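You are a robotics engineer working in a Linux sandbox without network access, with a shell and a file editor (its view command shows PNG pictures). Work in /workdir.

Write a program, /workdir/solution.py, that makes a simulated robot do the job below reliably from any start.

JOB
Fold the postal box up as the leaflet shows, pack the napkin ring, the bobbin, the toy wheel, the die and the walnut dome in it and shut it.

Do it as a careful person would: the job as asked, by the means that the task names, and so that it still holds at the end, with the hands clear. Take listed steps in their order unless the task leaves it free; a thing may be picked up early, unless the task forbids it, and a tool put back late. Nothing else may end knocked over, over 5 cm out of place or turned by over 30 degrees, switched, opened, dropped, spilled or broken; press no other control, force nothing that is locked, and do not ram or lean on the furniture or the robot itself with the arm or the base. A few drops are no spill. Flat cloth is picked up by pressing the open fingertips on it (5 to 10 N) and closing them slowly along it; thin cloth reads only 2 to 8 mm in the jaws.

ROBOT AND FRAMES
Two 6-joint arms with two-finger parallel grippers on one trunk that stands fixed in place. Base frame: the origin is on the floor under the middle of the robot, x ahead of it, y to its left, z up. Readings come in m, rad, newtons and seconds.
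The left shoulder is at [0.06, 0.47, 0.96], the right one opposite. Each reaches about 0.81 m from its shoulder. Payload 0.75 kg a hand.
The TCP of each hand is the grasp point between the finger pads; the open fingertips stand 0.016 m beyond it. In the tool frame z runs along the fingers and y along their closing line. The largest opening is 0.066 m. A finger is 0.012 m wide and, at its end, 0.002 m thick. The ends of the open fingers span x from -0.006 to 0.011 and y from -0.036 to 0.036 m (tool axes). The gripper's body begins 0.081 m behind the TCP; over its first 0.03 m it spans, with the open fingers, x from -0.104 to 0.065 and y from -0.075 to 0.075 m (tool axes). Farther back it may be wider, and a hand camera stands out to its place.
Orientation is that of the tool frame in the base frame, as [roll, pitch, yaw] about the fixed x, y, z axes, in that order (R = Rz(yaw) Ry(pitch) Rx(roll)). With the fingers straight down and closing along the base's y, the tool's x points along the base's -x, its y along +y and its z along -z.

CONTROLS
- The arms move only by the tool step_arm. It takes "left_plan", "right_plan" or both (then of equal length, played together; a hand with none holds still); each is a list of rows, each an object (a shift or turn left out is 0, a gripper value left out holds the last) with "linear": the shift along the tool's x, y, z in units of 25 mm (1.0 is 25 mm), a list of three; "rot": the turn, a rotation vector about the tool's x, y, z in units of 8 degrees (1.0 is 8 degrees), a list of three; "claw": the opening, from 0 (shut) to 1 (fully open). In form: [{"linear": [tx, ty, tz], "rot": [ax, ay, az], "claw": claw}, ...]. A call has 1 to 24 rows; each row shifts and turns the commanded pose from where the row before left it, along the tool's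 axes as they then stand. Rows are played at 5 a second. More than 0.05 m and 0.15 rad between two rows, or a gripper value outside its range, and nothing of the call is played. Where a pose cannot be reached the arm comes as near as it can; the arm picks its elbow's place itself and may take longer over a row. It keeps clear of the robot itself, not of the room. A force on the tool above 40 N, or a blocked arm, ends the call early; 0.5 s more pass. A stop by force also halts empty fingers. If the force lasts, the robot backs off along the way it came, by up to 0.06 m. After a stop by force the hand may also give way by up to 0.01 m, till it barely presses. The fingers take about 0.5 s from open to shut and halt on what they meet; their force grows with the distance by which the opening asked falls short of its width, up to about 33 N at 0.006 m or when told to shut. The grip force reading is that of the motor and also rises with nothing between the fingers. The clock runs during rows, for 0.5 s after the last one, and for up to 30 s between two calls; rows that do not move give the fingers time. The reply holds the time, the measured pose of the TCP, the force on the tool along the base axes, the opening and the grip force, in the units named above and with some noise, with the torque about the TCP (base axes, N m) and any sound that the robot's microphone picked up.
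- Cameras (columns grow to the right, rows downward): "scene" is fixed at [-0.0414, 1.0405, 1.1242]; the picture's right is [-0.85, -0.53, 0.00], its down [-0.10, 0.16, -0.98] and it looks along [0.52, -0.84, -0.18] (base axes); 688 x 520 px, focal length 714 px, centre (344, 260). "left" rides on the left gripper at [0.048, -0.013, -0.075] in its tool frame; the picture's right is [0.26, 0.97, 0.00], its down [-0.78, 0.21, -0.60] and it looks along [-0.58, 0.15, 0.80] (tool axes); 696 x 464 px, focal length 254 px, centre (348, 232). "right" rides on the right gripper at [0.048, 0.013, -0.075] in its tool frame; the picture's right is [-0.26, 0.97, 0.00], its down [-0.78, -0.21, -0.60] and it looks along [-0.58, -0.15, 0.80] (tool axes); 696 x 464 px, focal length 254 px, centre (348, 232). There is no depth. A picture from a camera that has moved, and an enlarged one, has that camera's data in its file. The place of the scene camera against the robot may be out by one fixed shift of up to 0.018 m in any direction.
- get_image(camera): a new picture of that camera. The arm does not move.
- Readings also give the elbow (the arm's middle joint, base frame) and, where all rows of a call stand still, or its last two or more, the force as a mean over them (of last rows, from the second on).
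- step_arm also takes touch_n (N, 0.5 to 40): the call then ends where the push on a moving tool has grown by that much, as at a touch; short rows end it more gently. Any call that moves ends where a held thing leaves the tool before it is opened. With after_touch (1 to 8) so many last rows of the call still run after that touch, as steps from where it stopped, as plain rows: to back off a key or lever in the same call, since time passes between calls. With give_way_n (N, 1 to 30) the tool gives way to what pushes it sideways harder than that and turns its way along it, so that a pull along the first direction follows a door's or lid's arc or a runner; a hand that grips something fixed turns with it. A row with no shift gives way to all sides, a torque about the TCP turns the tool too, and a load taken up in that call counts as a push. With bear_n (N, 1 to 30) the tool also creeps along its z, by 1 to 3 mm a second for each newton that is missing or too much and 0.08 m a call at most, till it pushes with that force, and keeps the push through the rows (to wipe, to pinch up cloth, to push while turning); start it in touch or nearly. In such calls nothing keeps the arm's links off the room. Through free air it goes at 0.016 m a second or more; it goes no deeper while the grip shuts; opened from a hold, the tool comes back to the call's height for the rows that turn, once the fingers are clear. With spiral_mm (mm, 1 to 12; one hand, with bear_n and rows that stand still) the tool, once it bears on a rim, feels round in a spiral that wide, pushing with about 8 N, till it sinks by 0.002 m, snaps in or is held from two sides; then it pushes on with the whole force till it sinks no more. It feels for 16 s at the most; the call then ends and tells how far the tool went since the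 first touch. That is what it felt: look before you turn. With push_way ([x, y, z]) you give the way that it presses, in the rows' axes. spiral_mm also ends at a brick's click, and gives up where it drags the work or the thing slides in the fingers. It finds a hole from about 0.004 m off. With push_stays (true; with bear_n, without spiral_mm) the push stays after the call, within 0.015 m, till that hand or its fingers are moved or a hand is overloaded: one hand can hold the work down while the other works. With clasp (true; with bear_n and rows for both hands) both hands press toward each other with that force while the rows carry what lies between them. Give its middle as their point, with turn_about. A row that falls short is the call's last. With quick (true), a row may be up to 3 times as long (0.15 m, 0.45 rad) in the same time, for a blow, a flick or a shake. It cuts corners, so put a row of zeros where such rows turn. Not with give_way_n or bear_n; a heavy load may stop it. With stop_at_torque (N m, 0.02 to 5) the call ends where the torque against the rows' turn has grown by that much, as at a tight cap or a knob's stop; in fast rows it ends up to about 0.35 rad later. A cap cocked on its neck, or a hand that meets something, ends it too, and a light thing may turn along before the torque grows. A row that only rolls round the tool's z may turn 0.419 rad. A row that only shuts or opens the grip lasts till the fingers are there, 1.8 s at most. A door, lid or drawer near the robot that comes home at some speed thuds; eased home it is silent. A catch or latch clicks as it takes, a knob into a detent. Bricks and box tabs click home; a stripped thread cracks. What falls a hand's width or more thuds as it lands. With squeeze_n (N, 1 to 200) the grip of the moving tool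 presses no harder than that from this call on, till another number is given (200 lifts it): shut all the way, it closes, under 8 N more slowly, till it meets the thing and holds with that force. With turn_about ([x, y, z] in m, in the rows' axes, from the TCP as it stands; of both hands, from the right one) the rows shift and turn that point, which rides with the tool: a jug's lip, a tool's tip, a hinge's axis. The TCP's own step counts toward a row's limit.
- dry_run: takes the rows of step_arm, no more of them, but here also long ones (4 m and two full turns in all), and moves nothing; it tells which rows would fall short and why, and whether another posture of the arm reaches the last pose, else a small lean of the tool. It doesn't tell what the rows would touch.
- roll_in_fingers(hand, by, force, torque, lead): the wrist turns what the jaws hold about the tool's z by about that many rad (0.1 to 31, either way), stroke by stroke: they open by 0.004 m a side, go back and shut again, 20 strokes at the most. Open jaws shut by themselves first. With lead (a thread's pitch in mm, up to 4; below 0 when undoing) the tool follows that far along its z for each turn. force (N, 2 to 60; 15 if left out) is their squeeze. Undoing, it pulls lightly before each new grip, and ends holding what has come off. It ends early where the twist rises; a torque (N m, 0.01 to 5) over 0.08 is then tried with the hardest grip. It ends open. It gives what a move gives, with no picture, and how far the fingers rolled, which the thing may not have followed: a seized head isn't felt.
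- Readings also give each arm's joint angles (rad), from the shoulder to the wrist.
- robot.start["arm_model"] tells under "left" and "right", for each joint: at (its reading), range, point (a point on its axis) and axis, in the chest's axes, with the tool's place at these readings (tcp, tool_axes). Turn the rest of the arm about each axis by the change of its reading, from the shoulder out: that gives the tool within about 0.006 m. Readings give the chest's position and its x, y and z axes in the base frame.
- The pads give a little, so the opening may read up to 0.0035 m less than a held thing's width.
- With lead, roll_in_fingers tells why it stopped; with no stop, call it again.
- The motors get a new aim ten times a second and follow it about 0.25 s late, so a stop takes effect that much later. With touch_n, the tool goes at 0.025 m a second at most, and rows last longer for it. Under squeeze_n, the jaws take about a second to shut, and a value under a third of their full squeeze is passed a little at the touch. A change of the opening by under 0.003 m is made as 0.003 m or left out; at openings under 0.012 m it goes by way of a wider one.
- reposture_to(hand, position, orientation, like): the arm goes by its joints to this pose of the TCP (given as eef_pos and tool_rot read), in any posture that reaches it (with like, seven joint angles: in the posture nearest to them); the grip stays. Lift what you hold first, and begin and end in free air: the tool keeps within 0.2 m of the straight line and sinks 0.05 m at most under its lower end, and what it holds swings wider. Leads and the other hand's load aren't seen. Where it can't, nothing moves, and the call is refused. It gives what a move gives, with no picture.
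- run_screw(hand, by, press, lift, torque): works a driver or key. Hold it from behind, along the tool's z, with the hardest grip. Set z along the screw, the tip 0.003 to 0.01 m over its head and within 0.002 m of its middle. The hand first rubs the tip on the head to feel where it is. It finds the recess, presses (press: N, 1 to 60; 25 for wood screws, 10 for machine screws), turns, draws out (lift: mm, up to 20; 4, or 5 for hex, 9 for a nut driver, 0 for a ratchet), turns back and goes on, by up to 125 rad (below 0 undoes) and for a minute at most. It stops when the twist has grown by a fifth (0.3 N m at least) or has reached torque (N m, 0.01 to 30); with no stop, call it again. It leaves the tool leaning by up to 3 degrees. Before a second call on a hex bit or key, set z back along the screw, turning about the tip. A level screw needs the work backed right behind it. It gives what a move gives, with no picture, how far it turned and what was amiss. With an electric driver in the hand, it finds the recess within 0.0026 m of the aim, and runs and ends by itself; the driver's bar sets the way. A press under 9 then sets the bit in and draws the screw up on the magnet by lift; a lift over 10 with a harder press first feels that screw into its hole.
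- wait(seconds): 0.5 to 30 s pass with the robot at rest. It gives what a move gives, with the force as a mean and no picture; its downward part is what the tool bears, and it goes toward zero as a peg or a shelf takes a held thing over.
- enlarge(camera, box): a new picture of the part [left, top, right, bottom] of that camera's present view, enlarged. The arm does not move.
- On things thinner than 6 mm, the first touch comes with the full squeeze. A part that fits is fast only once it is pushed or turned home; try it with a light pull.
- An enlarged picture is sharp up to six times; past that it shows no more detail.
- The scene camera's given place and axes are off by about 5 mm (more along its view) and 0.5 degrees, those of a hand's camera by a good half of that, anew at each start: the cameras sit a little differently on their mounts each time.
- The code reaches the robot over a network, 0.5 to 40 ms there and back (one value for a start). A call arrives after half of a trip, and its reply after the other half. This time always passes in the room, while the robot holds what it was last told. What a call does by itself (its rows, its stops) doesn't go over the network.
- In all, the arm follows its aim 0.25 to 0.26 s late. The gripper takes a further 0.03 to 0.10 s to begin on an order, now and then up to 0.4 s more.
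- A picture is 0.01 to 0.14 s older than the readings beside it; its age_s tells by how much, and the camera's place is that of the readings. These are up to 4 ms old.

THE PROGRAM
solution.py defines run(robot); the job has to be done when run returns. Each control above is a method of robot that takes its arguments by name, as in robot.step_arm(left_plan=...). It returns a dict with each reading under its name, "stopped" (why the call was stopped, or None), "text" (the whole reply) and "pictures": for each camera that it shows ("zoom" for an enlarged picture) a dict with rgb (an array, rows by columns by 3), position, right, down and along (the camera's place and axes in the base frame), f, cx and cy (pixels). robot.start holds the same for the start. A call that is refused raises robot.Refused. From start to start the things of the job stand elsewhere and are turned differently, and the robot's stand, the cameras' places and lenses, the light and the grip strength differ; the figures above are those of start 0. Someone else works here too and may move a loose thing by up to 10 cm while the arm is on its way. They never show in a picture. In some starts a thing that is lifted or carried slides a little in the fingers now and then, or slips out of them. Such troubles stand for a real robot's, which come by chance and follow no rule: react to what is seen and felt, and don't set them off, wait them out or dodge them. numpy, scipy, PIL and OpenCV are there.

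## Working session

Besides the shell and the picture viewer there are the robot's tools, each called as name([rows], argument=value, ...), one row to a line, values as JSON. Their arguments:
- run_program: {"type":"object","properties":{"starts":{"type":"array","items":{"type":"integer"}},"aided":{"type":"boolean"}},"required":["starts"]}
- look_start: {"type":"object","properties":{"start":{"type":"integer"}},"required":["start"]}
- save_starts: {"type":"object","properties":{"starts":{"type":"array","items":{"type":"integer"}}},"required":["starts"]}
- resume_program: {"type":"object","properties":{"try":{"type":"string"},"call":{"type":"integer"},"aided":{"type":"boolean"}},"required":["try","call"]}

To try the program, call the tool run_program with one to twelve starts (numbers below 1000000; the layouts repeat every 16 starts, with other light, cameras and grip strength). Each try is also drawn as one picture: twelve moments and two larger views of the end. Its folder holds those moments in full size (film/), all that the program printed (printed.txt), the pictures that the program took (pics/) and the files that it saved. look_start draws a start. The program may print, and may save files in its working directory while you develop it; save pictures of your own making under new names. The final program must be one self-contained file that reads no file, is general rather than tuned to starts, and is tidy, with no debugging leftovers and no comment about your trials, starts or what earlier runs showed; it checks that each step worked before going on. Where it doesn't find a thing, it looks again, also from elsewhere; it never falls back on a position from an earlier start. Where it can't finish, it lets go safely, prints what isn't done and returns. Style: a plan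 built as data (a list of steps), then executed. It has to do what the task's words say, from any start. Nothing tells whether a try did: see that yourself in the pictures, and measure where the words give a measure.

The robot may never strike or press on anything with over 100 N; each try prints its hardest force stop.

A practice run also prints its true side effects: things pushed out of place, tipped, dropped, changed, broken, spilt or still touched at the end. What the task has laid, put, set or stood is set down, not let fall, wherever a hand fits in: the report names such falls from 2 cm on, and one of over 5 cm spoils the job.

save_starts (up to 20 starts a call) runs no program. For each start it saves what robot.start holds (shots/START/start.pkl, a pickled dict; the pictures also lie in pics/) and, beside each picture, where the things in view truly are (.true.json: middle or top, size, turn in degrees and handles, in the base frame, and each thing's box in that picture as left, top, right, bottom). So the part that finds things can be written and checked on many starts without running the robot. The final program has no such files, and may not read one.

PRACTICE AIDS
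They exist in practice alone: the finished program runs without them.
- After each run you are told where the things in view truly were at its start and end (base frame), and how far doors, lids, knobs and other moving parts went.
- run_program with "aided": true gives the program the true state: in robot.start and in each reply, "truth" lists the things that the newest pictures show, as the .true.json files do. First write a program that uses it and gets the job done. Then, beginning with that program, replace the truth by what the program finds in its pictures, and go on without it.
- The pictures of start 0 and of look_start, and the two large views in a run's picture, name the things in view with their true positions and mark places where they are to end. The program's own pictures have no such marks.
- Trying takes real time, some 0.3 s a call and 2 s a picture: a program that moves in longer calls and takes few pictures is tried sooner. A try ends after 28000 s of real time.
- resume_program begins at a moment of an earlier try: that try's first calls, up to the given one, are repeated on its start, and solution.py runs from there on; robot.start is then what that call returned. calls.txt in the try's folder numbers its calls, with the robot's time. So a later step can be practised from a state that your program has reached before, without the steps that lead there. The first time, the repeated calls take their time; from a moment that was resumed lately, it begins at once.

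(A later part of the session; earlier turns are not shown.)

```bash
cd /workdir; cat src/f_world.py
```

```text
# ---------------------------------------------------------------- what the robot knows

LOCAL = np.r_[[0.7 * MM] * 3, [0.2 * DEG] * 3]                  # pose error that changes from place to place
ARM_ERRORS = np.r_[np.array([1.2, 0.6, 0.9, 3.5, 2, 3]) * DEG, [1 * MM] * 3, [2.5 * MM] * 3, LOCAL]
HANDS = ("left", "right")
SIGHT = unit([-0.13, 0, 1])                                     # where a hand camera sees clear of the fingers
ITEMS = {"napkin ring": (42, 28), "bobbin": (34, 32), "toy wheel": (41, 20), "die": (30, 30),
         "walnut dome": (40, 28)}                               # width and height, mm


def arm_covariance(hand):
    """The covariance of an arm's errors. Its joints' offsets turn the hand far more than they shift it."""
    P, J = np.diag(ARM_ERRORS ** 2), forward(hand, np.array([0.7, 0.6, 1.4, 0, 1.1, 0.7]))[2][:3]
    shift = np.c_[J, np.zeros((3, 12))]
    return P - P @ shift.T @ np.linalg.solve(shift @ P @ shift.T + np.eye(3) * (5 * MM) ** 2, shift @ P)


def box_frame(place):
    """Origin and axes of the box frame for a place (x, y, heading), or for many."""
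    x, y, heading = np.moveaxis(np.asarray(place, float), -1, 0)
    c, s, zero = np.cos(heading), np.sin(heading), 0 * x
    B = np.stack([np.stack(row, -1) for row in ((c, -s, zero), (s, c, zero), (zero, zero, zero + 1))], -2)
    return np.stack([x, y, zero + TABLE + HALF], -1), B


def rest_pose(hand):
    return tool_at(np.r_[shoulder(hand)[:2] + (0.22, 0), 1.08], -UP, Y_, 0, OPEN)


def item_solid(name, at, floor=TABLE):
    width, height = np.array(ITEMS[name]) * MM
    radius = width / 2 * (1.35 if name == "die" else 1)
    return block((-radius, -radius, 0), (radius, radius, height), origin=np.r_[at[:2], floor], corner=radius)


def spreads(angles, free, spread):
    """How far each panel may be from where it is believed to be."""
    loose = {NAMES[k] for name in free for k in CARRIED[name]} | {name for name in angles if abs(angles[name]) > 4 * DEG}
    return np.array([spread if name in free else 4 if "ear" in name and PANELS[name]["parent"] in loose else
                     1.2 if name in loose else 0.4 for name in NAMES[1:]]) * DEG


class World:
    """The arms, the box and the things round it; one filter follows the arms' errors and the box's place."""

    def __init__(self, robot):
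        self.robot = robot
        self.x = np.zeros(39)
        self.P = block_diag(*map(arm_covariance, HANDS), np.zeros((3, 3)))
        self.arms = {hand: Arm(robot, hand, self.x[18 * k:18 * k + 18]) for k, hand in enumerate(HANDS)}
        self.arms["left"].other, self.arms["right"].other = self.arms["right"], self.arms["left"]
        self.angles = dict.fromkeys(NAMES[1:], 0.0)
        self.table = None                                       # the top as a solid
        self.fixed = list(ROBOT)                                # solids to keep clear of
        self.items = {}                                         # x, y and turn of each thing that lies on the table
        self.packed = {}                                        # the same of each that lies in the box

    @property
    def place(self):
        return self.x[36:]

    def to_base(self, pose):
        t, B = box_frame(self.place)
        return (t + B @ pose[0], B @ pose[1], *pose[2:])

    def to_box(self, pose):
        t, B = box_frame(self.place)
        return ((pose[0] - t) @ B, B.T @ pose[1], *pose[2:])

    def point_in_box(self, at):
        t, B = box_frame(self.place)
        return (at - t) @ B

    def boxed(self, at):
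        """Whether a place of the table lies between the box's four walls."""
        return self.angles["back wall"] > 45 * DEG and np.abs(self.point_in_box(np.r_[at[:2], 0])[:2]).max() < 0.078

    def disturbed(self, shift=5 * MM, spin=2 * DEG):
        """The box may have moved by about so much."""
        self.P[36:, 36:] += np.diag([shift, shift, spin]) ** 2

    def shift(self, place):
        """The box, and what is in it, has gone to another place."""
        local = {name: self.point_in_box(np.r_[at[:2], 0]) for name, at in self.packed.items()}
        self.place[:] = place
        for name, at in local.items():
            self.packed[name][:2] = self.to_base((at, np.eye(3)))[0][:2]

    def camera(self, hand, pose=None):
        """Where a hand's camera is, or would be at a pose of the tool."""
        arm = self.arms[hand]
        p, R = pose[:2] if pose else arm.pose()
        return p + R @ arm.mount[0], R @ arm.mount[1]

    def picture(self, hand):
        return self.robot.get_image(camera=hand)["pictures"][hand]

    def fit(self, hand, view, angles, free=(), spread=8):
        """Fit the card's silhouette in a hand's picture. Gives the fit and what the filter needs to take it in."""
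        arm, k = self.arms[hand], 18 * HANDS.index(hand)
        keep, arm.travel, near = np.exp(-arm.travel / 0.7), 0.0, slice(k + 12, k + 18)
        self.x[near] *= keep
        self.P[near] *= keep
        self.P[:, near] *= keep
        self.P[near, near] += np.diag(LOCAL ** 2) * (1 - keep ** 2)
        (p, R), (t, B), c = arm.pose(), box_frame(self.place), self.camera(hand)[0]
        H, lever = np.zeros((6, 39)), np.eye(6)
        lever[:3, 3:] = -skew(c - p)
        H[:, k:k + 6], H[:, near] = lever @ forward(hand, arm.q)[2], lever
        H[:3, k + 6:k + 9], H[:3, k + 9:k + 12] = R, np.eye(3)
        H[0, 36] = H[1, 37] = H[5, 38] = -1
        H[:3, 38] = -cross(UP, c - t)
        H = np.vstack([B.T @ H[:3], B.T @ H[3:]])
        prior = np.diag(np.r_[np.zeros(6), spreads(angles, free, spread)] ** 2)
        prior[:6, :6] = S = H @ self.P @ H.T + np.diag([0.2 * MM] * 3 + [0.05 * DEG] * 3) ** 2
        fit = view.fit(*self.to_box(self.camera(hand)), angles, prior)
        return fit and dict(fit, gain=self.P @ H.T @ np.linalg.inv(S), prior=S)

    def take_in(self, fit):
        self.x += fit["gain"] @ fit["x"][:6]
        self.P -= fit["gain"] @ (fit["prior"] - fit["cov"][:6, :6]) @ fit["gain"].T
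        self.angles = fit["angles"]

    # ---- moves in free air

    def obstacles(self, hand, but=None, arms=True, thick=4 * MM):
        """All solids that this arm has to keep clear of."""
        t, B = box_frame(self.place)
        solids = self.fixed + [(t + B @ c, B @ R, half, 0) for c, R, half, _ in panel_solids(self.angles, thick)]
        solids += [item_solid(name, at) for name, at in {**self.items, **self.packed}.items() if name != but]
        return solids + self.other_arm(hand) * arms

    def other_arm(self, hand):
        other = self.arms[hand].other
        links = link_points(other.hand, other.q, *other.pose())
        return [block(at - 0.035, at + 0.035) for at in links] + hand_solids(*other.pose(), other.width)

    def crowded(self, hand, pose):
        """Whether the other arm is in the way of a hand that goes to this pose."""
        return distance(placed(BODY, *pose[:2]), self.other_arm(hand)).min() < 0.05

    def gaps(self, hand, p, R, opening):
        """How far the arm stays from everything at each of these tool poses."""
        solids = self.obstacles(hand)
        pts = np.concatenate([placed(BODY, p, R), fingers_at(p, R, opening)], -2)
        links = link_points(hand, np.nan_to_num(self.arms[hand].joints_for(p, R)), p, R)
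        return np.minimum(np.minimum(distance(pts, solids), pts[..., 2] - TABLE).min(-1),
                          distance(links, solids).min(-1) - 0.035)

    def travel(self, hand, pose):
        """Bring a hand to a pose (p, R, opening) of the base frame, over whatever stands between."""
        arm = self.arms[hand]
        start, end = arm.goal, arm.joints_for(*pose[:2])
        if np.isnan(end).any():
            raise Failed(f"out of the {hand} arm's reach")
        best = None
        for up in (0, 0.12, 0.25, 0.4, 0.6, 0.85):
            for back in (0, 0.35, 0.7)[:3 if up else 1]:
                lift = up * np.array([0, -1, back, 0, 0.3 * back, 0])
                corners = np.array([start, start + lift, end + lift, end])
                qs = np.vstack([np.linspace(a, b, int(np.abs(b - a).max() / 0.06) + 2)
                                for a, b in zip(corners, corners[1:])])
                p, R = (np.array(part) for part in zip(*map(arm.pose, qs)))
                gaps = self.gaps(hand, p, R, max(arm.width, pose[2]))
                ends = np.minimum(gaps[0] + 0.3 * np.linalg.norm(p - p[0], axis=1),
                                  gaps[-1] + 0.3 * np.linalg.norm(p - p[-1], axis=1))
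                short = (np.minimum(ends - 3 * MM, 35 * MM) - gaps).max()
                if best is None or short < best[0] - 2 * MM:
                    best = short, gaps.min() - min(gaps[0], gaps[-1], 0), corners[1:]
            if best[0] <= 0:
                break
        if best[1] < -2 * MM:
            raise Failed(f"the {hand} arm has no free way")
        arm.swing(best[2], pose[2])

    def ferry(self, hand, name, start, end, lowest):
        """Carry a thing between two holds, round the raised lid and no higher than need be; it ends at a least height."""
        arm, solids = self.arms[hand], self.obstacles(hand, name)
        (p0, R0), (p1, R1), ups = start, end, np.array([15, 28, 42, 53]) * MM
        spin = wrap(np.arctan2(*(R1 @ R0.T)[1::-1, 0]))
        tip0, tip1, ts = p0 + R0 @ TIP, p1 + R1 @ TIP, np.linspace(0, 1, 25)[:, None]
        side, best = cross(UP, unit(tip1 - tip0 + 1e-6)), (-9, None)
        for bulge, whole in product((0, 0.06, -0.06, 0.12, -0.12, 0.2, -0.2), (0, -np.sign(spin))):
            tips = tip0 + (tip1 - tip0) * ts + side * bulge * np.sin(np.pi * ts)
            R = box_frame(ts * UP * (spin + 2 * np.pi * whole))[1] @ R0
            p = tips - R @ TIP + ups[:, None, None] * UP
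            load = tips * [1, 1, 0] + (TABLE + ups[:, None, None] + 0.034) * UP
            gaps = np.min([distance(placed(BODY, p, R), solids).min(2) - 0.012, distance(load, solids) - 0.034,
                           distance(fingers_at(p, R, arm.width), solids).min(2) - 0.005], 0)
            k = np.minimum(gaps, 0.005).argmax(0)
            k[-1] = max(k[-1], np.searchsorted(ups, lowest))
            k = np.max([np.pad(k, 2, "edge")[n:n + len(k)] for n in range(5)], 0), np.arange(len(k))
            q = arm.joints_for(p[k], R)
            if joint_margin(q) > -0.05 and np.abs(q[-1] - arm.joints_for(p[k][-1], R1)).max() < 0.1:
                score = min(gaps[k].min(), 0.004) - 0.01 * abs(bulge) - 0.002 * abs(whole)
                best = max(best, (score, list(zip(p[k], R))), key=lambda option: option[0])
        if best[0] < -0.012:
            raise Failed(f"there is no way to carry the {name}")
        arm.move(best[1][:1], step=8 * MM, rest=0)
        arm.move(best[1][2::2], step=25 * MM, spin=8 * DEG, free=True)

    def rest(self, hand):
        """Draw an arm back over the robot's deck."""
        if np.linalg.norm(self.arms[hand].pose()[0] - rest_pose(hand)[0]) > 0.03:
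            self.travel(hand, rest_pose(hand))

    def vantages(self, hand, target, reach, tilts, lowest=0.0):
        """Tool poses from which a hand's camera sees a point from so far, with how far the joints have to go."""
        arm = self.arms[hand]
        sights = [leaning(tilt * DEG, level(side * DEG)) for tilt in tilts for side in range(0, 360, 30 if tilt else 360)]
        clear = axes(SIGHT, arm.mount[1][:, 0]).T
        R = np.array([axes(sight, level(yaw * DEG)) @ clear for sight in sights for yaw in range(0, 360, 20)])
        p = target - reach * R @ SIGHT - R @ arm.mount[0]
        q = arm.joints_for(p, R)
        far = (np.abs(q - arm.goal) * [1, 1, 1, 0.5, 0.5, 0.5]).max(1)
        i = np.flatnonzero((joint_margin(q[:, None]) > 0.08) & (p[:, 2] > lowest))
        i = i[self.gaps(hand, p[i], R[i], OPEN) > 0.025] if len(i) else i
        return [((p[k], R[k], OPEN), far[k]) for k in i[np.argsort(far[i])]]

    # ---- looking at the box

    def explain(self, hand, view, free, spread):
        """The better of two fits: from the believed angles, and from those that cover most of the card."""
        fit = self.fit(hand, view, self.angles, free, spread)
        if free and (spread > 5 or not (fit and fit["sound"])):
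            camera = (fit["c"], fit["R"]) if fit and fit["sound"] else self.to_box(self.camera(hand))
            angles = view.scan(*camera, fit["angles"] if fit and fit["sound"] else self.angles, list(free))
            other = self.fit(hand, view, angles, free, 8)
            if other and (not fit or (other["sound"], other["cover"] - 150) > (fit["sound"], fit["cover"])):
                return other
        return fit

    def match(self, hand, view, free=(), spread=8, searches=((0.04, 9), (0.14, 45))):
        """Take in what a picture shows of the box, searching for it if need be. Tells whether it was made out."""
        fit, kept = self.explain(hand, view, free, spread), (self.place.copy(), self.P.copy())
        for span, swing in searches:
            if fit and fit["sound"]:
                break
            score, place = search_box(view, *self.camera(hand), self.angles, kept[0], span, swing)
            if score > 0.25:
                self.shift(place)
                self.disturbed(12 * MM, 4 * DEG)
                fit = self.explain(hand, view, free, spread)
                if not (fit and fit["sound"] and fit["count"] > 70):
                    self.shift(kept[0])
                    fit, self.P = None, kept[1].copy()
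        seen(self, hand, fit, free)
        if fit and fit["sound"]:
            self.take_in(fit)
        return bool(fit and fit["sound"])

    def look(self, hand, free=(), held=()):
        """Check and refine the box's place from where the hand is; held are the bodies in its fingers."""
        view, was = View(self.picture(hand)), self.place.copy()
        view.hide(grown(view.drawn(*self.camera(hand), held), 10))
        if not self.match(hand, view, free, 3):
            card, ground = view.cover(*self.to_box(self.camera(hand)), self.angles)
            if ground > 0.12 * card + 1000:
                raise Moved("the box is not where it was")
        if np.linalg.norm((self.place - was) * [1, 1, 0.15]) > 0.022:
            raise Moved("the box has moved")

    def viewpoints(self, hand, free):
        """Poses to see the box from, first those that tell most about its place and these panels' angles."""
        arm, options, (t, B) = self.arms[hand], [], box_frame(self.place)
        pts = edge_points(self.angles, np.isin(EDGE_PANEL, CARRIED[free[-1]] if free else range(8)))[0]
        screens = [((c - t) @ B, B.T @ R, *size) for c, R, *size in self.fixed + self.other_arm(hand)]
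        sweep = [block((-0.3, -0.08, 0), (0.1, 0.08, 0.22), B, t)] * ("lid" in free)
        for reach in (0.24, 0.32):
            near = self.vantages(hand, t + B @ pts.mean(0) * 0.8, reach, (0, 18, 36, 52), TABLE + 0.11)
            near = [(pose, far) for pose, far in near if distance(fingers_at(*pose), sweep).min() > 0][:130]
            for pose, far in near[:10] + near[10::3]:
                camera = self.to_box(self.camera(hand, pose))
                options.append((arm.view.doubt(*camera, self.angles, free, screens) + 0.8 * far, pose))
        return sorted(options, key=lambda option: option[0])

    def inspect(self, hand, free=()):
        """Measure the box's place and these panels' angles, from elsewhere and with the other hand if need be."""
        tried = []
        for attempt, hand in enumerate([hand, hand, self.arms[hand].other.hand, hand]):
            if attempt:
                self.rest(self.arms[hand].other.hand)
            if attempt == 3:
                self.rest(hand)
                self.search_scene()
            options = [option for option in self.viewpoints(hand, free)
                       if all(np.linalg.norm(option[1][0] - at) > 0.1 for at in tried[-2:] * (attempt < 3))]
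            if options:
                self.travel(hand, options[0][1])
                tried.append(options[0][1][0])
                if measure(self, hand, free, options[0][0]):
                    return
        raise Failed("the box can't be made out")

    def search_scene(self):
        """Find the box anew with the scene camera."""
        view = View(self.picture("scene"))
        score, place = search_box(view, *stated_camera(view.pic), self.angles, self.place, 0.9, 180)
        if score < 0.2:
            raise Failed("the box is not to be seen")
        self.shift(place)
        self.disturbed(40 * MM, 8 * DEG)
```

```bash
cd /workdir; cat src/d_arm.py src/i_fold.py
```

```text
# ---------------------------------------------------------------- the arms

JOINTS = [0, 1, 3, 4, 5, 6]     # the six real joints among the seven readings
STIFFNESS = np.array([140, 265, 250, 55, 170, 24])              # N m / rad
DRAG = np.array([2, 20, 7, 3, 5, 3]) * 1e-3                     # lag of a joint that moves on, rad
PRESSED_DRAG = np.array([2, 10, 5, 3, 5, 3]) * 1e-3             # the same while a press takes the arm's weight
PRESSED_BIAS = np.array([0, 16, -6, 0, 0, 0]) * 1e-3
OPEN = 0.066                    # largest opening
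TIP = np.array([2.75, 0, 16]) * MM                              # between the fingertips, tool frame


def shoulder(hand):
    return np.array([0.06, 0.47 if hand == "left" else -0.47, 0.96])


def forward(hand, q):
    """TCP, tool axes and Jacobian at these joint angles."""
    s = -1 if hand == "left" else 1
    p, R, points, spin = shoulder(hand), np.eye(3), [], []
    links = ((0, 0, 0), (0.06, 0, 0.3), (0, 0, 0.3), (0, 0, 0), (0, 0, 0), (0, 0, 0.2))
    for angle, axis, link in zip(q, (s * UP, Y_, Y_, s * UP, Y_, s * UP), links):
        points.append(p)
        spin.append(R @ axis)
        R = R @ turn(axis * angle)
        p = p + R @ link
    return p, R, np.vstack([np.cross(spin, p - np.array(points)).T, np.array(spin).T])


def inverse(hand, p, R):
    """Joint angles (elbow up, wrist bent down) for tool poses; NaN where they are out of reach."""
    s = -1 if hand == "left" else 1
    w = p - 0.2 * R[..., 2] - shoulder(hand)
    r = np.hypot(w[..., 0], w[..., 1])
    far, upper, bend = np.hypot(r, w[..., 2]), np.hypot(0.06, 0.3), np.arctan2(0.06, 0.3)
    with np.errstate(invalid="ignore"):
        lift = np.arctan2(r, w[..., 2]) - np.arccos((upper ** 2 + far ** 2 - 0.09) / (2 * upper * far)) - bend
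        elbow = np.pi - np.arccos((upper ** 2 + 0.09 - far ** 2) / (0.6 * upper)) + bend
    waist = np.arctan2(w[..., 1], w[..., 0])
    cw, sw, ce, se = np.cos(waist), np.sin(waist), np.cos(lift + elbow), np.sin(lift + elbow)
    forearm = np.stack([np.stack(row, -1) for row in (
        (cw * ce, sw * ce, -se), (-sw, cw, 0 * cw), (cw * se, sw * se, ce))], -2)
    M = forearm @ R
    return np.stack([s * waist, lift, elbow, s * np.arctan2(M[..., 1, 2], M[..., 0, 2]),
                     np.arccos(np.clip(M[..., 2, 2], -1, 1)), s * np.arctan2(M[..., 2, 1], -M[..., 2, 0])], -1)


def force_of(J, lag):
    """The force that a lag of the three big joints stands for."""
    return np.linalg.solve(J[:3, :3].T, (STIFFNESS * lag)[:3])


class Arm:
    """One arm: its readings, its calibration, and moves that allow for its joints' friction."""

    def __init__(self, robot, hand, errors):
        self.robot, self.hand = robot, hand
        self.errors = errors    # joint offsets, tool shift, base shift, and what is left over near here
        self.clicked = False
        self.read(robot.start)
        sag = self.q[[1, 2, 4]].sum() - np.pi                   # the hand starts out told to point straight down
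        self.command = forward(hand, (self.q - sag * np.array([0, 0.65, 0.3, 0, 0.05, 0])) * [1, 1, 1, 0, 1, 1])[:2]
        self.goal = self.q.copy()
        self.opening = OPEN
        self.sense = np.zeros(6)                                # the way that each joint last moved
        self.bias = np.array([0, -18, 0, 0, 0, 0]) * 1e-3       # lag that is left in free air
        self.trim = np.zeros(6)                                 # lag that is left under a press
        self.boost = 0.0                                        # force that a press has fallen short by
        self.travel = 0.0
        self.mount = nominal_mount(hand)
        self.load = None                                        # the name and the width of what it carries
        self.other = None                                       # the other arm
        self.view = None                                        # a view with the open fingers in it

    def read(self, reply):
        h = self.hand
        R = Rotation.from_euler("xyz", reply[h + "_tool_rot"]).as_matrix()
        self.q = inverse(h, np.array(reply[h + "_eef_pos"]), R)
        joints = np.array(reply[h + "_joint angles"])[JOINTS]
        if not np.abs(self.q - joints).max() < 0.02:
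            self.q = joints
        self.force = np.array(reply.get(h + "_mean force", reply[h + "_force"]))
        self.torque = np.array(reply[h + "_wrist_torque"])
        self.width = reply[h + "_grip_width"]
        self.squeeze = reply[h + "_finger_force"]
        self.clicked |= bool(re.search("heard:.*click", reply["text"]))

    def pose(self, q=None):
        """Best estimate of the true TCP and tool axes."""
        e = self.errors
        p, R, _ = forward(self.hand, (self.q if q is None else q) + e[:6])
        return p + R @ e[6:9] + e[9:12] + e[12:15], turn(e[15:18]) @ R

    def tip(self, finger=0):
        """Where a fingertip (1 or -1 along the tool's y), or the point between them, is."""
        p, R = self.pose()
        return p + R @ (TIP + Y_ * finger * self.width / 2)

    def joints_for(self, p, R):
        e = self.errors
        R = turn(-e[15:18]) @ R
        return inverse(self.hand, p - R @ e[6:9] - e[9:12] - e[12:15], R) - e[:6]

    def rows(self, q, opening, force=0.0, finger=0, shove=np.zeros(3)):
        """Rows that lead on to these joint angles, with what friction and a press on a fingertip ask for."""
        change = q - self.goal
        self.sense = np.clip(self.sense + change / 0.002, -1, 1)
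        self.travel += np.abs(change).max()
        self.goal = q
        _, R, J = forward(self.hand, q)
        lever = R @ (TIP + Y_ * finger * self.width / 2)
        aim = q + self.bias + self.trim + DRAG * self.sense
        if force:
            load = -J.T @ np.r_[UP, cross(lever, UP)] / STIFFNESS
            aim = q + self.bias + min(force / 14, 1) * PRESSED_BIAS + PRESSED_DRAG * self.sense + self.trim
            aim += load * force + load * (self.boost + force_of(J, self.trim)[2]) * [1, 1, 1, 0, 0, 0]
        aim += J.T @ np.r_[shove, cross(lever, shove)] / STIFFNESS
        return self.rows_to(*forward(self.hand, aim)[:2], opening)

    def rows_to(self, p, R, opening):
        (p0, R0), rows = self.command, []
        shift, spin = p - p0, turn_of(R0.T @ R)
        n = int(max(np.linalg.norm(shift) / 0.049, np.linalg.norm(spin) / 0.145)) + 1
        for k in range(n):
            rows.append({"linear": (R0.T @ shift / n / 0.025).tolist(), "rot": (spin / n / (8 * DEG)).tolist()})
            if opening != self.opening:
                rows[-1]["claw"] = float(np.clip((self.opening + (opening - self.opening) * (k + 1) / n) / OPEN, 0, 1))
            R0 = R0 @ turn(spin / n)
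        self.command, self.opening = (p, R), opening
        return rows

    def send(self, rows, **options):
        """Play rows and give the row that they were stopped in, if any. A stop leaves both arms without their aims."""
        reply, other = self.robot.step_arm(**{self.hand + "_plan": rows}, **options), self.other
        self.read(reply)
        other.read(reply)
        stopped, aim = reply["stopped"], other.command
        if stopped:
            self.goal, self.opening = self.q.copy(), self.width
            for arm in (self, other):
                arm.command = forward(arm.hand, arm.q)[:2]
        if self.load and (self.width < self.load[1] - 5 * MM or "left the tool" in (stopped or "")):
            name, self.load = self.load[0], None
            raise Failed(f"the {name} slipped out")
        if not stopped:
            return None
        if "left the tool" not in stopped:
            other.goal = other.q.copy()
            raise Failed(f"a move of the {self.hand} arm was {stopped}")
        other.send(other.rows_to(*aim, other.opening))
        row = re.search(r"row (\d+)", stopped)
        return int(row[1]) if row else len(rows)

    def play(self, path, **options):
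        """Go through a list of aims. Card that leaves the fingers is no reason to stay stopped."""
        path = list(path)
        while path:
            rows, ends = [], []
            while len(ends) < len(path) and len(rows) < 19:
                rows += self.rows(*path[len(ends)])
                ends.append(len(rows))
            row = self.send(rows, **options)
            del path[:len(ends) if row is None else np.searchsorted(ends, row)]

    def line(self, poses, opening, step, spin):
        """Joint angles and openings along straight lines through poses, each (p, R) or (p, R, opening)."""
        (p0, R0), o0, path = self.pose(self.goal), self.opening, []
        for p, R, *given in poses:
            o = given[0] if given else o0 if opening is None else opening
            w = turn_of(R0.T @ R)
            n = int(max(np.linalg.norm(p - p0) / step, np.linalg.norm(w) / spin)) + 1
            for t in np.arange(1, n + 1) / n:
                q = self.joints_for(p0 + (p - p0) * t, R0 @ turn(w * t))
                if np.isnan(q).any():
                    raise Failed(f"out of the {self.hand} arm's reach")
                path.append((q, o if t == 1 else o0 + (o - o0) * t))
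            p0, R0, o0 = p, R, o
        return path

    def learn(self, start):
        """After a move in free air, take the lag that is left into the joints' bias."""
        if np.linalg.norm(self.pose(self.goal)[0] - self.pose()[0]) > 0.028:
            self.command, self.goal = forward(self.hand, self.q)[:2], self.q.copy()
            raise Failed(f"the {self.hand} arm fell short")
        moved = (np.abs(self.q - start) > 0.004) & (np.abs(self.sense) == 1)
        self.bias += np.where(moved, 0.8, 0.5) * np.clip(self.goal - self.q, -0.03, 0.03)
        self.bias = np.clip(self.bias, -0.045, 0.045)

    def move(self, poses, opening=None, step=6 * MM, spin=3 * DEG, rest=1, free=False, **options):
        """Go along straight lines through true tool poses."""
        start, path = self.q, self.line(poses, opening, step, spin)
        self.trim, self.boost = np.zeros(6), 0.0
        self.play(path + path[-1:] * rest, **options)
        if free:
            self.learn(start)

    def press(self, poses, force, finger=0, opening=None, step=6 * MM, spin=3 * DEG, shove=np.zeros(3), **options):
        """Go through poses while a fingertip bears down; what is amiss is made up for in the next call."""
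        if not self.trim.any():
            self.sense[1:3] = 0
        qs, openings = zip(*self.line(poses, opening, step, spin))
        if openings[-1] != self.opening:                        # the fingers answer a row sooner than the arm
            qs, openings = qs + qs[-1:], (self.opening,) + openings
        self.play([(q, o, force, finger, shove) for q, o in zip(qs, openings)], **options)
        self.adapt(force)

    def trace(self, poses, finger, shove, most=14.0, **options):
        """Go through poses against a load on a fingertip; what the arm is off by is made up for in the next call."""
        path = [(self.joints_for(p, R), opening, 0, finger, shove) for p, R, opening in poses]
        if np.isnan([step[0] for step in path]).any():
            raise Failed(f"out of the {self.hand} arm's reach")
        self.play(path + path[-1:], **options)
        self.trim = self.trim + 0.5 * (self.goal - self.q)
        self.trim *= min(1, most / np.linalg.norm(force_of(forward(self.hand, self.q)[2], self.trim)))

    def insist(self, pose, finger, shove, within=2 * MM, tries=3):
        """Keep at a pose till the fingertip is there."""
        for _ in range(tries):
            if np.linalg.norm(pose[0] + pose[1] @ (TIP + Y_ * finger * self.width / 2) - self.tip(finger)) < within:
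                break
            self.trace([pose], finger, shove)

    def bear(self, pose, force, finger=0, shares=(0.5, 0.85, 1)):
        """Build up a press at one pose. What the resting joints' friction holds back comes once they move."""
        for share in shares:
            self.press([pose], force * share, finger)
            self.boost = min(self.boost, 3)
            if self.force[2] > force - 2:
                break

    def adapt(self, force):
        J, miss = forward(self.hand, self.q)[2], self.goal - self.q
        miss -= np.linalg.lstsq(J, np.eye(6)[2] * (J[2] @ miss), rcond=0.01)[0]
        self.trim = np.clip(self.trim + 0.6 * miss, -0.06, 0.06)
        self.boost = np.clip(self.boost + 0.6 * (force - self.force[2]), -14, 14)

    def swing(self, postures, opening=None):
        """A move by the joints, in free air."""
        corners = np.array([self.goal, *np.atleast_2d(postures)])
        if np.isnan(corners).any():
            raise Failed(f"out of the {self.hand} arm's reach")
        start, self.trim = self.q, np.zeros(6)
        way = np.r_[0, np.cumsum((np.abs(np.diff(corners, axis=0)) * [1, 1, 1, 0.6, 0.6, 0.6]).max(1) + 1e-9)]
        n = int(way[-1] / 0.07) + 2
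        at = way[-1] * (1 - np.cos(np.pi * np.r_[1:n + 1, n] / n)) / 2
        opening = self.opening if opening is None else opening
        self.play([(np.array([np.interp(s, way, joint) for joint in corners.T]), opening) for s in at])
        self.learn(start)

    def settle(self, p, R, within=0.8 * MM, tries=3):
        """Come to rest at a pose in free air."""
        for _ in range(tries):
            self.move([(p, R)], free=True)
            now, axes_now = self.pose()
            if np.linalg.norm(now - p) < within and np.linalg.norm(turn_of(axes_now @ R.T)) < 0.7 * DEG:
                break

    def grip(self, opening, **options):
        for _ in range(2):
            if self.send([{"linear": [0, 0, 0], "claw": opening / OPEN}, {"linear": [0, 0, 0]}], **options) is None:
                break
        self.opening = opening


# ---------------------------------------------------------------- folding a panel with one hand
# One fingertip pins the card beside the crease while the other takes the panel's edge up and over.
# Figures here are in mm and degrees.

LEVERS = {"side": 43, "wing": 35, "flap": 34, "inner wall": 43.5}


def sin(degrees):
    return np.sin(degrees * DEG)


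def cos(degrees):
    return np.cos(degrees * DEG)


def bend(angles, name):
    """How far a panel is folded. The inner wall's two creases count as one."""
    return (angles[name] + (name == "inner wall") * angles["wall top"]) / DEG


def bent(angles, name, degrees):
    if name == "inner wall":
        return {**angles, name: degrees * DEG / 2, "wall top": degrees * DEG / 2}
    return {**angles, name: degrees * DEG}


def springs_back(name, peak):
    """The angle that a panel comes to rest at after being folded so far."""
    return 0.585 * (peak - (28 if name == "inner wall" else 14)) + 3


def jaw_gap(length, angle, pin, tilt):
    """The opening at which the outer finger touches the panel, the inner tip being so far from the crease."""
    along, normal = np.array([cos(angle), sin(angle)]), np.array([sin(angle), -cos(angle)])
    pts = np.r_[np.linspace(0, length, 200)[:, None] * along + 1.5 * normal, [length * along - 1.5 * normal]]
    across, up = ((pts - (-pin, 1.5)) @ [[cos(tilt), -sin(tilt)], [sin(tilt), cos(tilt)]]).T
    return np.max((across - np.tan(5.5 * DEG) * up)[up >= 0], initial=0)


def following(length, pin, start, first_tilt, tilt):
    """The panel's angle while its edge keeps its place on the tilting finger."""
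    up = length * sin(start - first_tilt) + pin * (sin(tilt) - sin(first_tilt))
    return tilt + np.arcsin(np.clip(up / length, -1, 1)) / DEG


def prying(length, pin, start, first_tilt, most):
    """The tilts that lift the edge till closing the fingers can take over."""
    tilts = [first_tilt]
    while tilts[-1] < most and (len(tilts) < 3 or following(length, pin, start, first_tilt, tilts[-1]) - tilts[-1] < 38):
        tilts.append(min(most, tilts[-1] + min(1 + 0.25 * (tilts[-1] - first_tilt), 3)))
    return tilts[1:]


def rolling(length, pin, tilt, angle, end, most):
    """Pairs of tilt and panel angle that roll the panel over."""
    def on_arc(a):
        return np.arctan2(0.6 * length * sin(a), pin + 0.6 * length * cos(a)) / DEG

    top = min(most, on_arc(np.arange(90, 180)).max())
    angles = np.linspace(angle, end, int(max((top - tilt) / 3.5, (end - angle) / 7)) + 2)[1:]
    ramp = tilt + (top - tilt) * np.minimum((angles - angle) / max(min(end, top + 65) - angle, 25), 1)
    return np.column_stack([np.where(angles > 125, np.minimum(ramp, on_arc(angles)), ramp), angles])


class Jaws:
    """Poses of a hand that closes across a crease. Places are given outwards and upwards from the crease."""

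    def __init__(self, name, angles, along, flip, lean):
        two = name == "inner wall"
        at, self.out, self.up, self.axis = crease("wall top" if two else name, angles)
        self.at = at + (self.axis * along + self.out * 3.5 * two) * MM
        self.flip, self.lean = flip, lean

    def inner(self, tilt, opening, out, up=None):
        T = turn(self.axis * tilt * DEG)
        R = axes(T @ -self.up, self.flip * (T @ self.out)) @ turn(Y_ * self.lean * DEG)
        up = (1.5 + max(0, 2 * sin(tilt)) if up is None else up) + 4.8 * abs(sin(self.lean))
        return self.at + (self.out * out + self.up * up) * MM - R @ (TIP - Y_ * self.flip * opening * MM / 2), R, opening * MM

    def outer(self, tilt, opening, out, up=-1.5):
        return self.inner(tilt, opening, out - opening * cos(tilt), up - opening * sin(tilt))

    def landed(self, world, arm):
        """The same jaws at the place along the crease where the hand has come down."""
        jaws = copy(self)
        jaws.at = self.at + self.axis * ((world.point_in_box(arm.tip()) - self.at) @ self.axis)
        return jaws

    def tip(self, world, arm, finger):
        """Where the inner (-1) or outer (1) fingertip is."""
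        at = (world.point_in_box(arm.tip(finger * self.flip)) - self.at) / MM
        return at @ self.out, at @ self.up - 4.8 * abs(sin(self.lean))


class Fold:
    """One stroke, repeated if need be, that leaves a panel resting at no less than an angle."""

    tries = 5

    def __init__(self, name, least, aim, exact=False):
        self.name, self.least, self.aim, self.exact = name, least, aim, exact
        self.length = next(length for kind, length in LEVERS.items() if kind in name)
        self.what = f"fold the {name} to {least} degrees"
        self.extra = 0.0                                        # what the last stroke fell short by
        self.squeeze = 17 + (43 - min(self.length, 43)) / 4     # too little drops the edge, too much slides the card

    def done(self, world):
        return bend(world.angles, self.name) >= self.least

    def result(self, angles):
        return bent(angles, self.name, max(self.aim, bend(angles, self.name)))

    def reach(self, start):
        """Where the outer tip comes down, the opening, the first tilt and the angle that the stroke ends at."""
        out = self.length * cos(start) + 4 + 2 * sin(start)
        opening = min(66, out + self.length + 2)
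        end = 180 if opening - out > 0.85 * self.length else 135
        if self.exact:
            end = min(end, (self.aim + self.extra - springs_back(self.name, 0)) / 0.585 + 4)
        return out, opening, -np.arcsin(3 / opening) / DEG, end

    def ways(self, angles):
        start = bend(angles, self.name)
        out, opening, first, end = self.reach(start)
        pin, ways = opening - out, []
        others = panel_solids(angles, 8 * MM, [NAMES[k] for k in CARRIED[self.name]])
        near = panel_solids(angles, 3 * MM, [NAMES[k] for k in CARRIED[self.name]] + ["wall top"])
        tilts = (44, 39, 34) if start < 50 else (35, 30)
        places = (0,) if "wall" in self.name else (0, 25, -25)
        for most, along, flip, lean in product(tilts, places, (1, -1), (0, 10, -10, 20, -20, 30, -30)):
            jaws = Jaws(self.name, angles, along, flip, lean)
            last = min(end, most + 90)
            poses = [jaws.outer(first, opening, out, 60), jaws.outer(first, opening, out),
                     jaws.inner(most * 0.6, opening - 10, -pin), jaws.inner(most, jaw_gap(self.length, last, pin, most), -pin)]
            cost = (abs(lean) / 40) ** 2 + abs(along) / 250 + (tilts[0] - most) / 35
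            way = Way(poses, cost, [jaws.at, jaws.at - jaws.out * pin * MM], jaws=jaws, most=most)
            if way.room(others, near) > 0:
                ways.append(way)
        return ways

    def do(self, world, way):
        arm, jaws, length = world.arms[way.hand], way.jaws, self.length
        out, opening, tilt, end = self.reach(bend(world.angles, self.name))
        world.travel(arm.hand, world.to_base(jaws.outer(tilt, opening, out, 60)))
        world.look(arm.hand, [self.name])
        start = angle = bend(world.angles, self.name)
        if self.done(world):
            return
        out, opening, tilt, end = self.reach(start)
        landing = world.to_base((jaws.at + jaws.out * out * MM, np.eye(3)))[0]
        under = 4 * (start < 10 and distance(landing, [world.table]) > 14 * MM)     # beyond the table's edge
        tilt -= np.arcsin(under / opening) / DEG
        finger = -jaws.flip * (1 if under else 0.4)
        pose = world.to_base(jaws.outer(tilt, opening, out, -1.5 - under))
        arm.move([raised(pose, 12 * MM)], free=True)
        arm.settle(*raised(pose, 9 * MM)[:2], tries=1)
        arm.move([pose], step=3 * MM, rest=0)
        arm.bear(pose, 11, finger, (1,))
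        jaws, opening = jaws.landed(world, arm), arm.width / MM
        pin = -jaws.tip(world, arm, -1)[0]
        note(world, arm, "touch")
        pose, arm.opening = world.to_base(jaws.inner(tilt, opening, -pin)), arm.width
        if start - tilt < 38:
            pose = world.to_base(jaws.inner(tilt, min(opening - 3.1, jaw_gap(length, start, pin, tilt) + 1), -pin))
            arm.press([pose], 11, finger, squeeze_n=8)
            arm.boost = min(arm.boost, 3)
        arm.bear(pose, 26 if start - tilt < 38 else 20, finger, (0.8, 1))
        note(world, arm, "down")
        pin = -jaws.tip(world, arm, -1)[0]
        inner = -pin
        if start - tilt < 38:
            tilt, angle, pin, inner = self.pry(world, arm, jaws, start, tilt, pin, way.most)
        if angle - tilt > 33:
            tilt, angle = self.roll(world, arm, jaws, tilt, angle, pin, inner, end, way.most)
        opening, inner = min(66, arm.width / MM + 8), jaws.tip(world, arm, -1)[0]
        arm.opening = arm.width + MM
        arm.press([world.to_base(jaws.inner(tilt, opening, inner))], 12, -jaws.flip)
        arm.move([world.to_base(jaws.inner(tilt, opening, inner, 10)), world.to_base(jaws.inner(0, 66, inner, 60))],
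                 step=10 * MM, spin=5 * DEG)
        world.angles = bent(world.angles, self.name, max(start, springs_back(self.name, angle)))
        world.disturbed()
        was = world.to_base((jaws.at, np.eye(3)))[0]
        world.inspect(arm.hand, [self.name])
        if angle < 45:
            self.squeeze += 3 if (world.point_in_box(was) - jaws.at) @ jaws.out < 3 * MM else -2
        if start > 50:
            self.extra = np.clip(self.extra + self.aim - bend(world.angles, self.name), 0, 12)

    def pry(self, world, arm, jaws, start, first, pin, most):
        """Pinch the edge lightly and tilt the hand about the inner tip."""
        def gap(t):
            return jaw_gap(self.length, following(self.length, pin, start, first, t), pin, t)

        squeeze, tilt = self.squeeze - 0.3 * (start - first), first
        arm.grip((gap(first) - 10) * MM, squeeze_n=squeeze)
        for _ in range(3):
            if arm.squeeze < 0.6 * squeeze:
                arm.grip(arm.opening)
        inner, inwards = jaws.tip(world, arm, -1)[0], -box_frame(world.place)[1] @ jaws.out
        pin += np.clip(arm.width / MM - gap(first) + 1.5, -8, 0)
        tilts = prying(self.length, pin, start, first, most)
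        for part in np.array_split(tilts, max(1, len(tilts) // 3)):
            off = arm.width / MM - gap(tilt)
            shut = min(arm.opening, (gap(part[-1]) + off - 6) * MM)
            shut = arm.opening if arm.opening - shut < 0.1 * MM else min(shut, arm.opening - 3.1 * MM)
            arm.play([(arm.joints_for(*world.to_base(jaws.inner(t, gap(t) + off, inner))[:2]), shut, 28, -jaws.flip,
                       inwards * np.interp(t - first, (0, 3, 8, 28), (0, 6, 6, 4))) for t in part],
                     squeeze_n=max(4, squeeze - 0.5 * max(0, part.mean() - 8)))
            arm.adapt(28)
            tilt = part[-1]
            note(world, arm, f"pry {tilt:.0f} {gap(tilt) + off:.1f}", 2)
            if arm.width / MM - gap(tilt) - off < -4:
                break
        return tilt, following(self.length, pin, start, first, tilt), pin, inner

    def roll(self, world, arm, jaws, tilt, angle, pin, inner, end, most):
        """Close the fingers to take the panel over, then let it come back slowly."""
        def at(t, a, tight=1.5):
            gap = min(66, jaw_gap(self.length, a, pin, t))
            return *world.to_base(jaws.inner(t, gap - tight / 2, inner))[:2], max(gap - tight, 0) * MM

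        angles = np.arange(angle, max(end, angle + 1))
        angle = angles[np.argmin([abs(jaw_gap(self.length, a, pin, tilt) - arm.width / MM) for a in angles])]
        arm.opening, path, passed = arm.width, rolling(self.length, pin, tilt, angle, max(end, angle + 1), most), []
        for part in np.array_split(path, (len(path) + 3) // 4):
            arm.press([at(*step) for step in part], 21, -jaws.flip, squeeze_n=12, spin=5 * DEG)
            passed += list(part)
            note(world, arm, f"roll {part[-1][0]:.0f} {part[-1][1]:.0f} {arm.opening / MM:.1f}", 2)
            if arm.width - arm.opening > 5 * MM:
                break
        peak, arm.opening = passed[-1][1], arm.width
        loose = max(max(t for t, _ in passed) + 35, springs_back(self.name, peak) + 8)
        back = [step for step in passed[::-1] if step[1] > loose][1::2]
        back.append((back[-1][0] if back else passed[-1][0], min(loose, peak)))
        arm.press([at(*step, 0) for step in back], 15, -jaws.flip, spin=6 * DEG, step=8 * MM)
        return back[-1][0], peak
```

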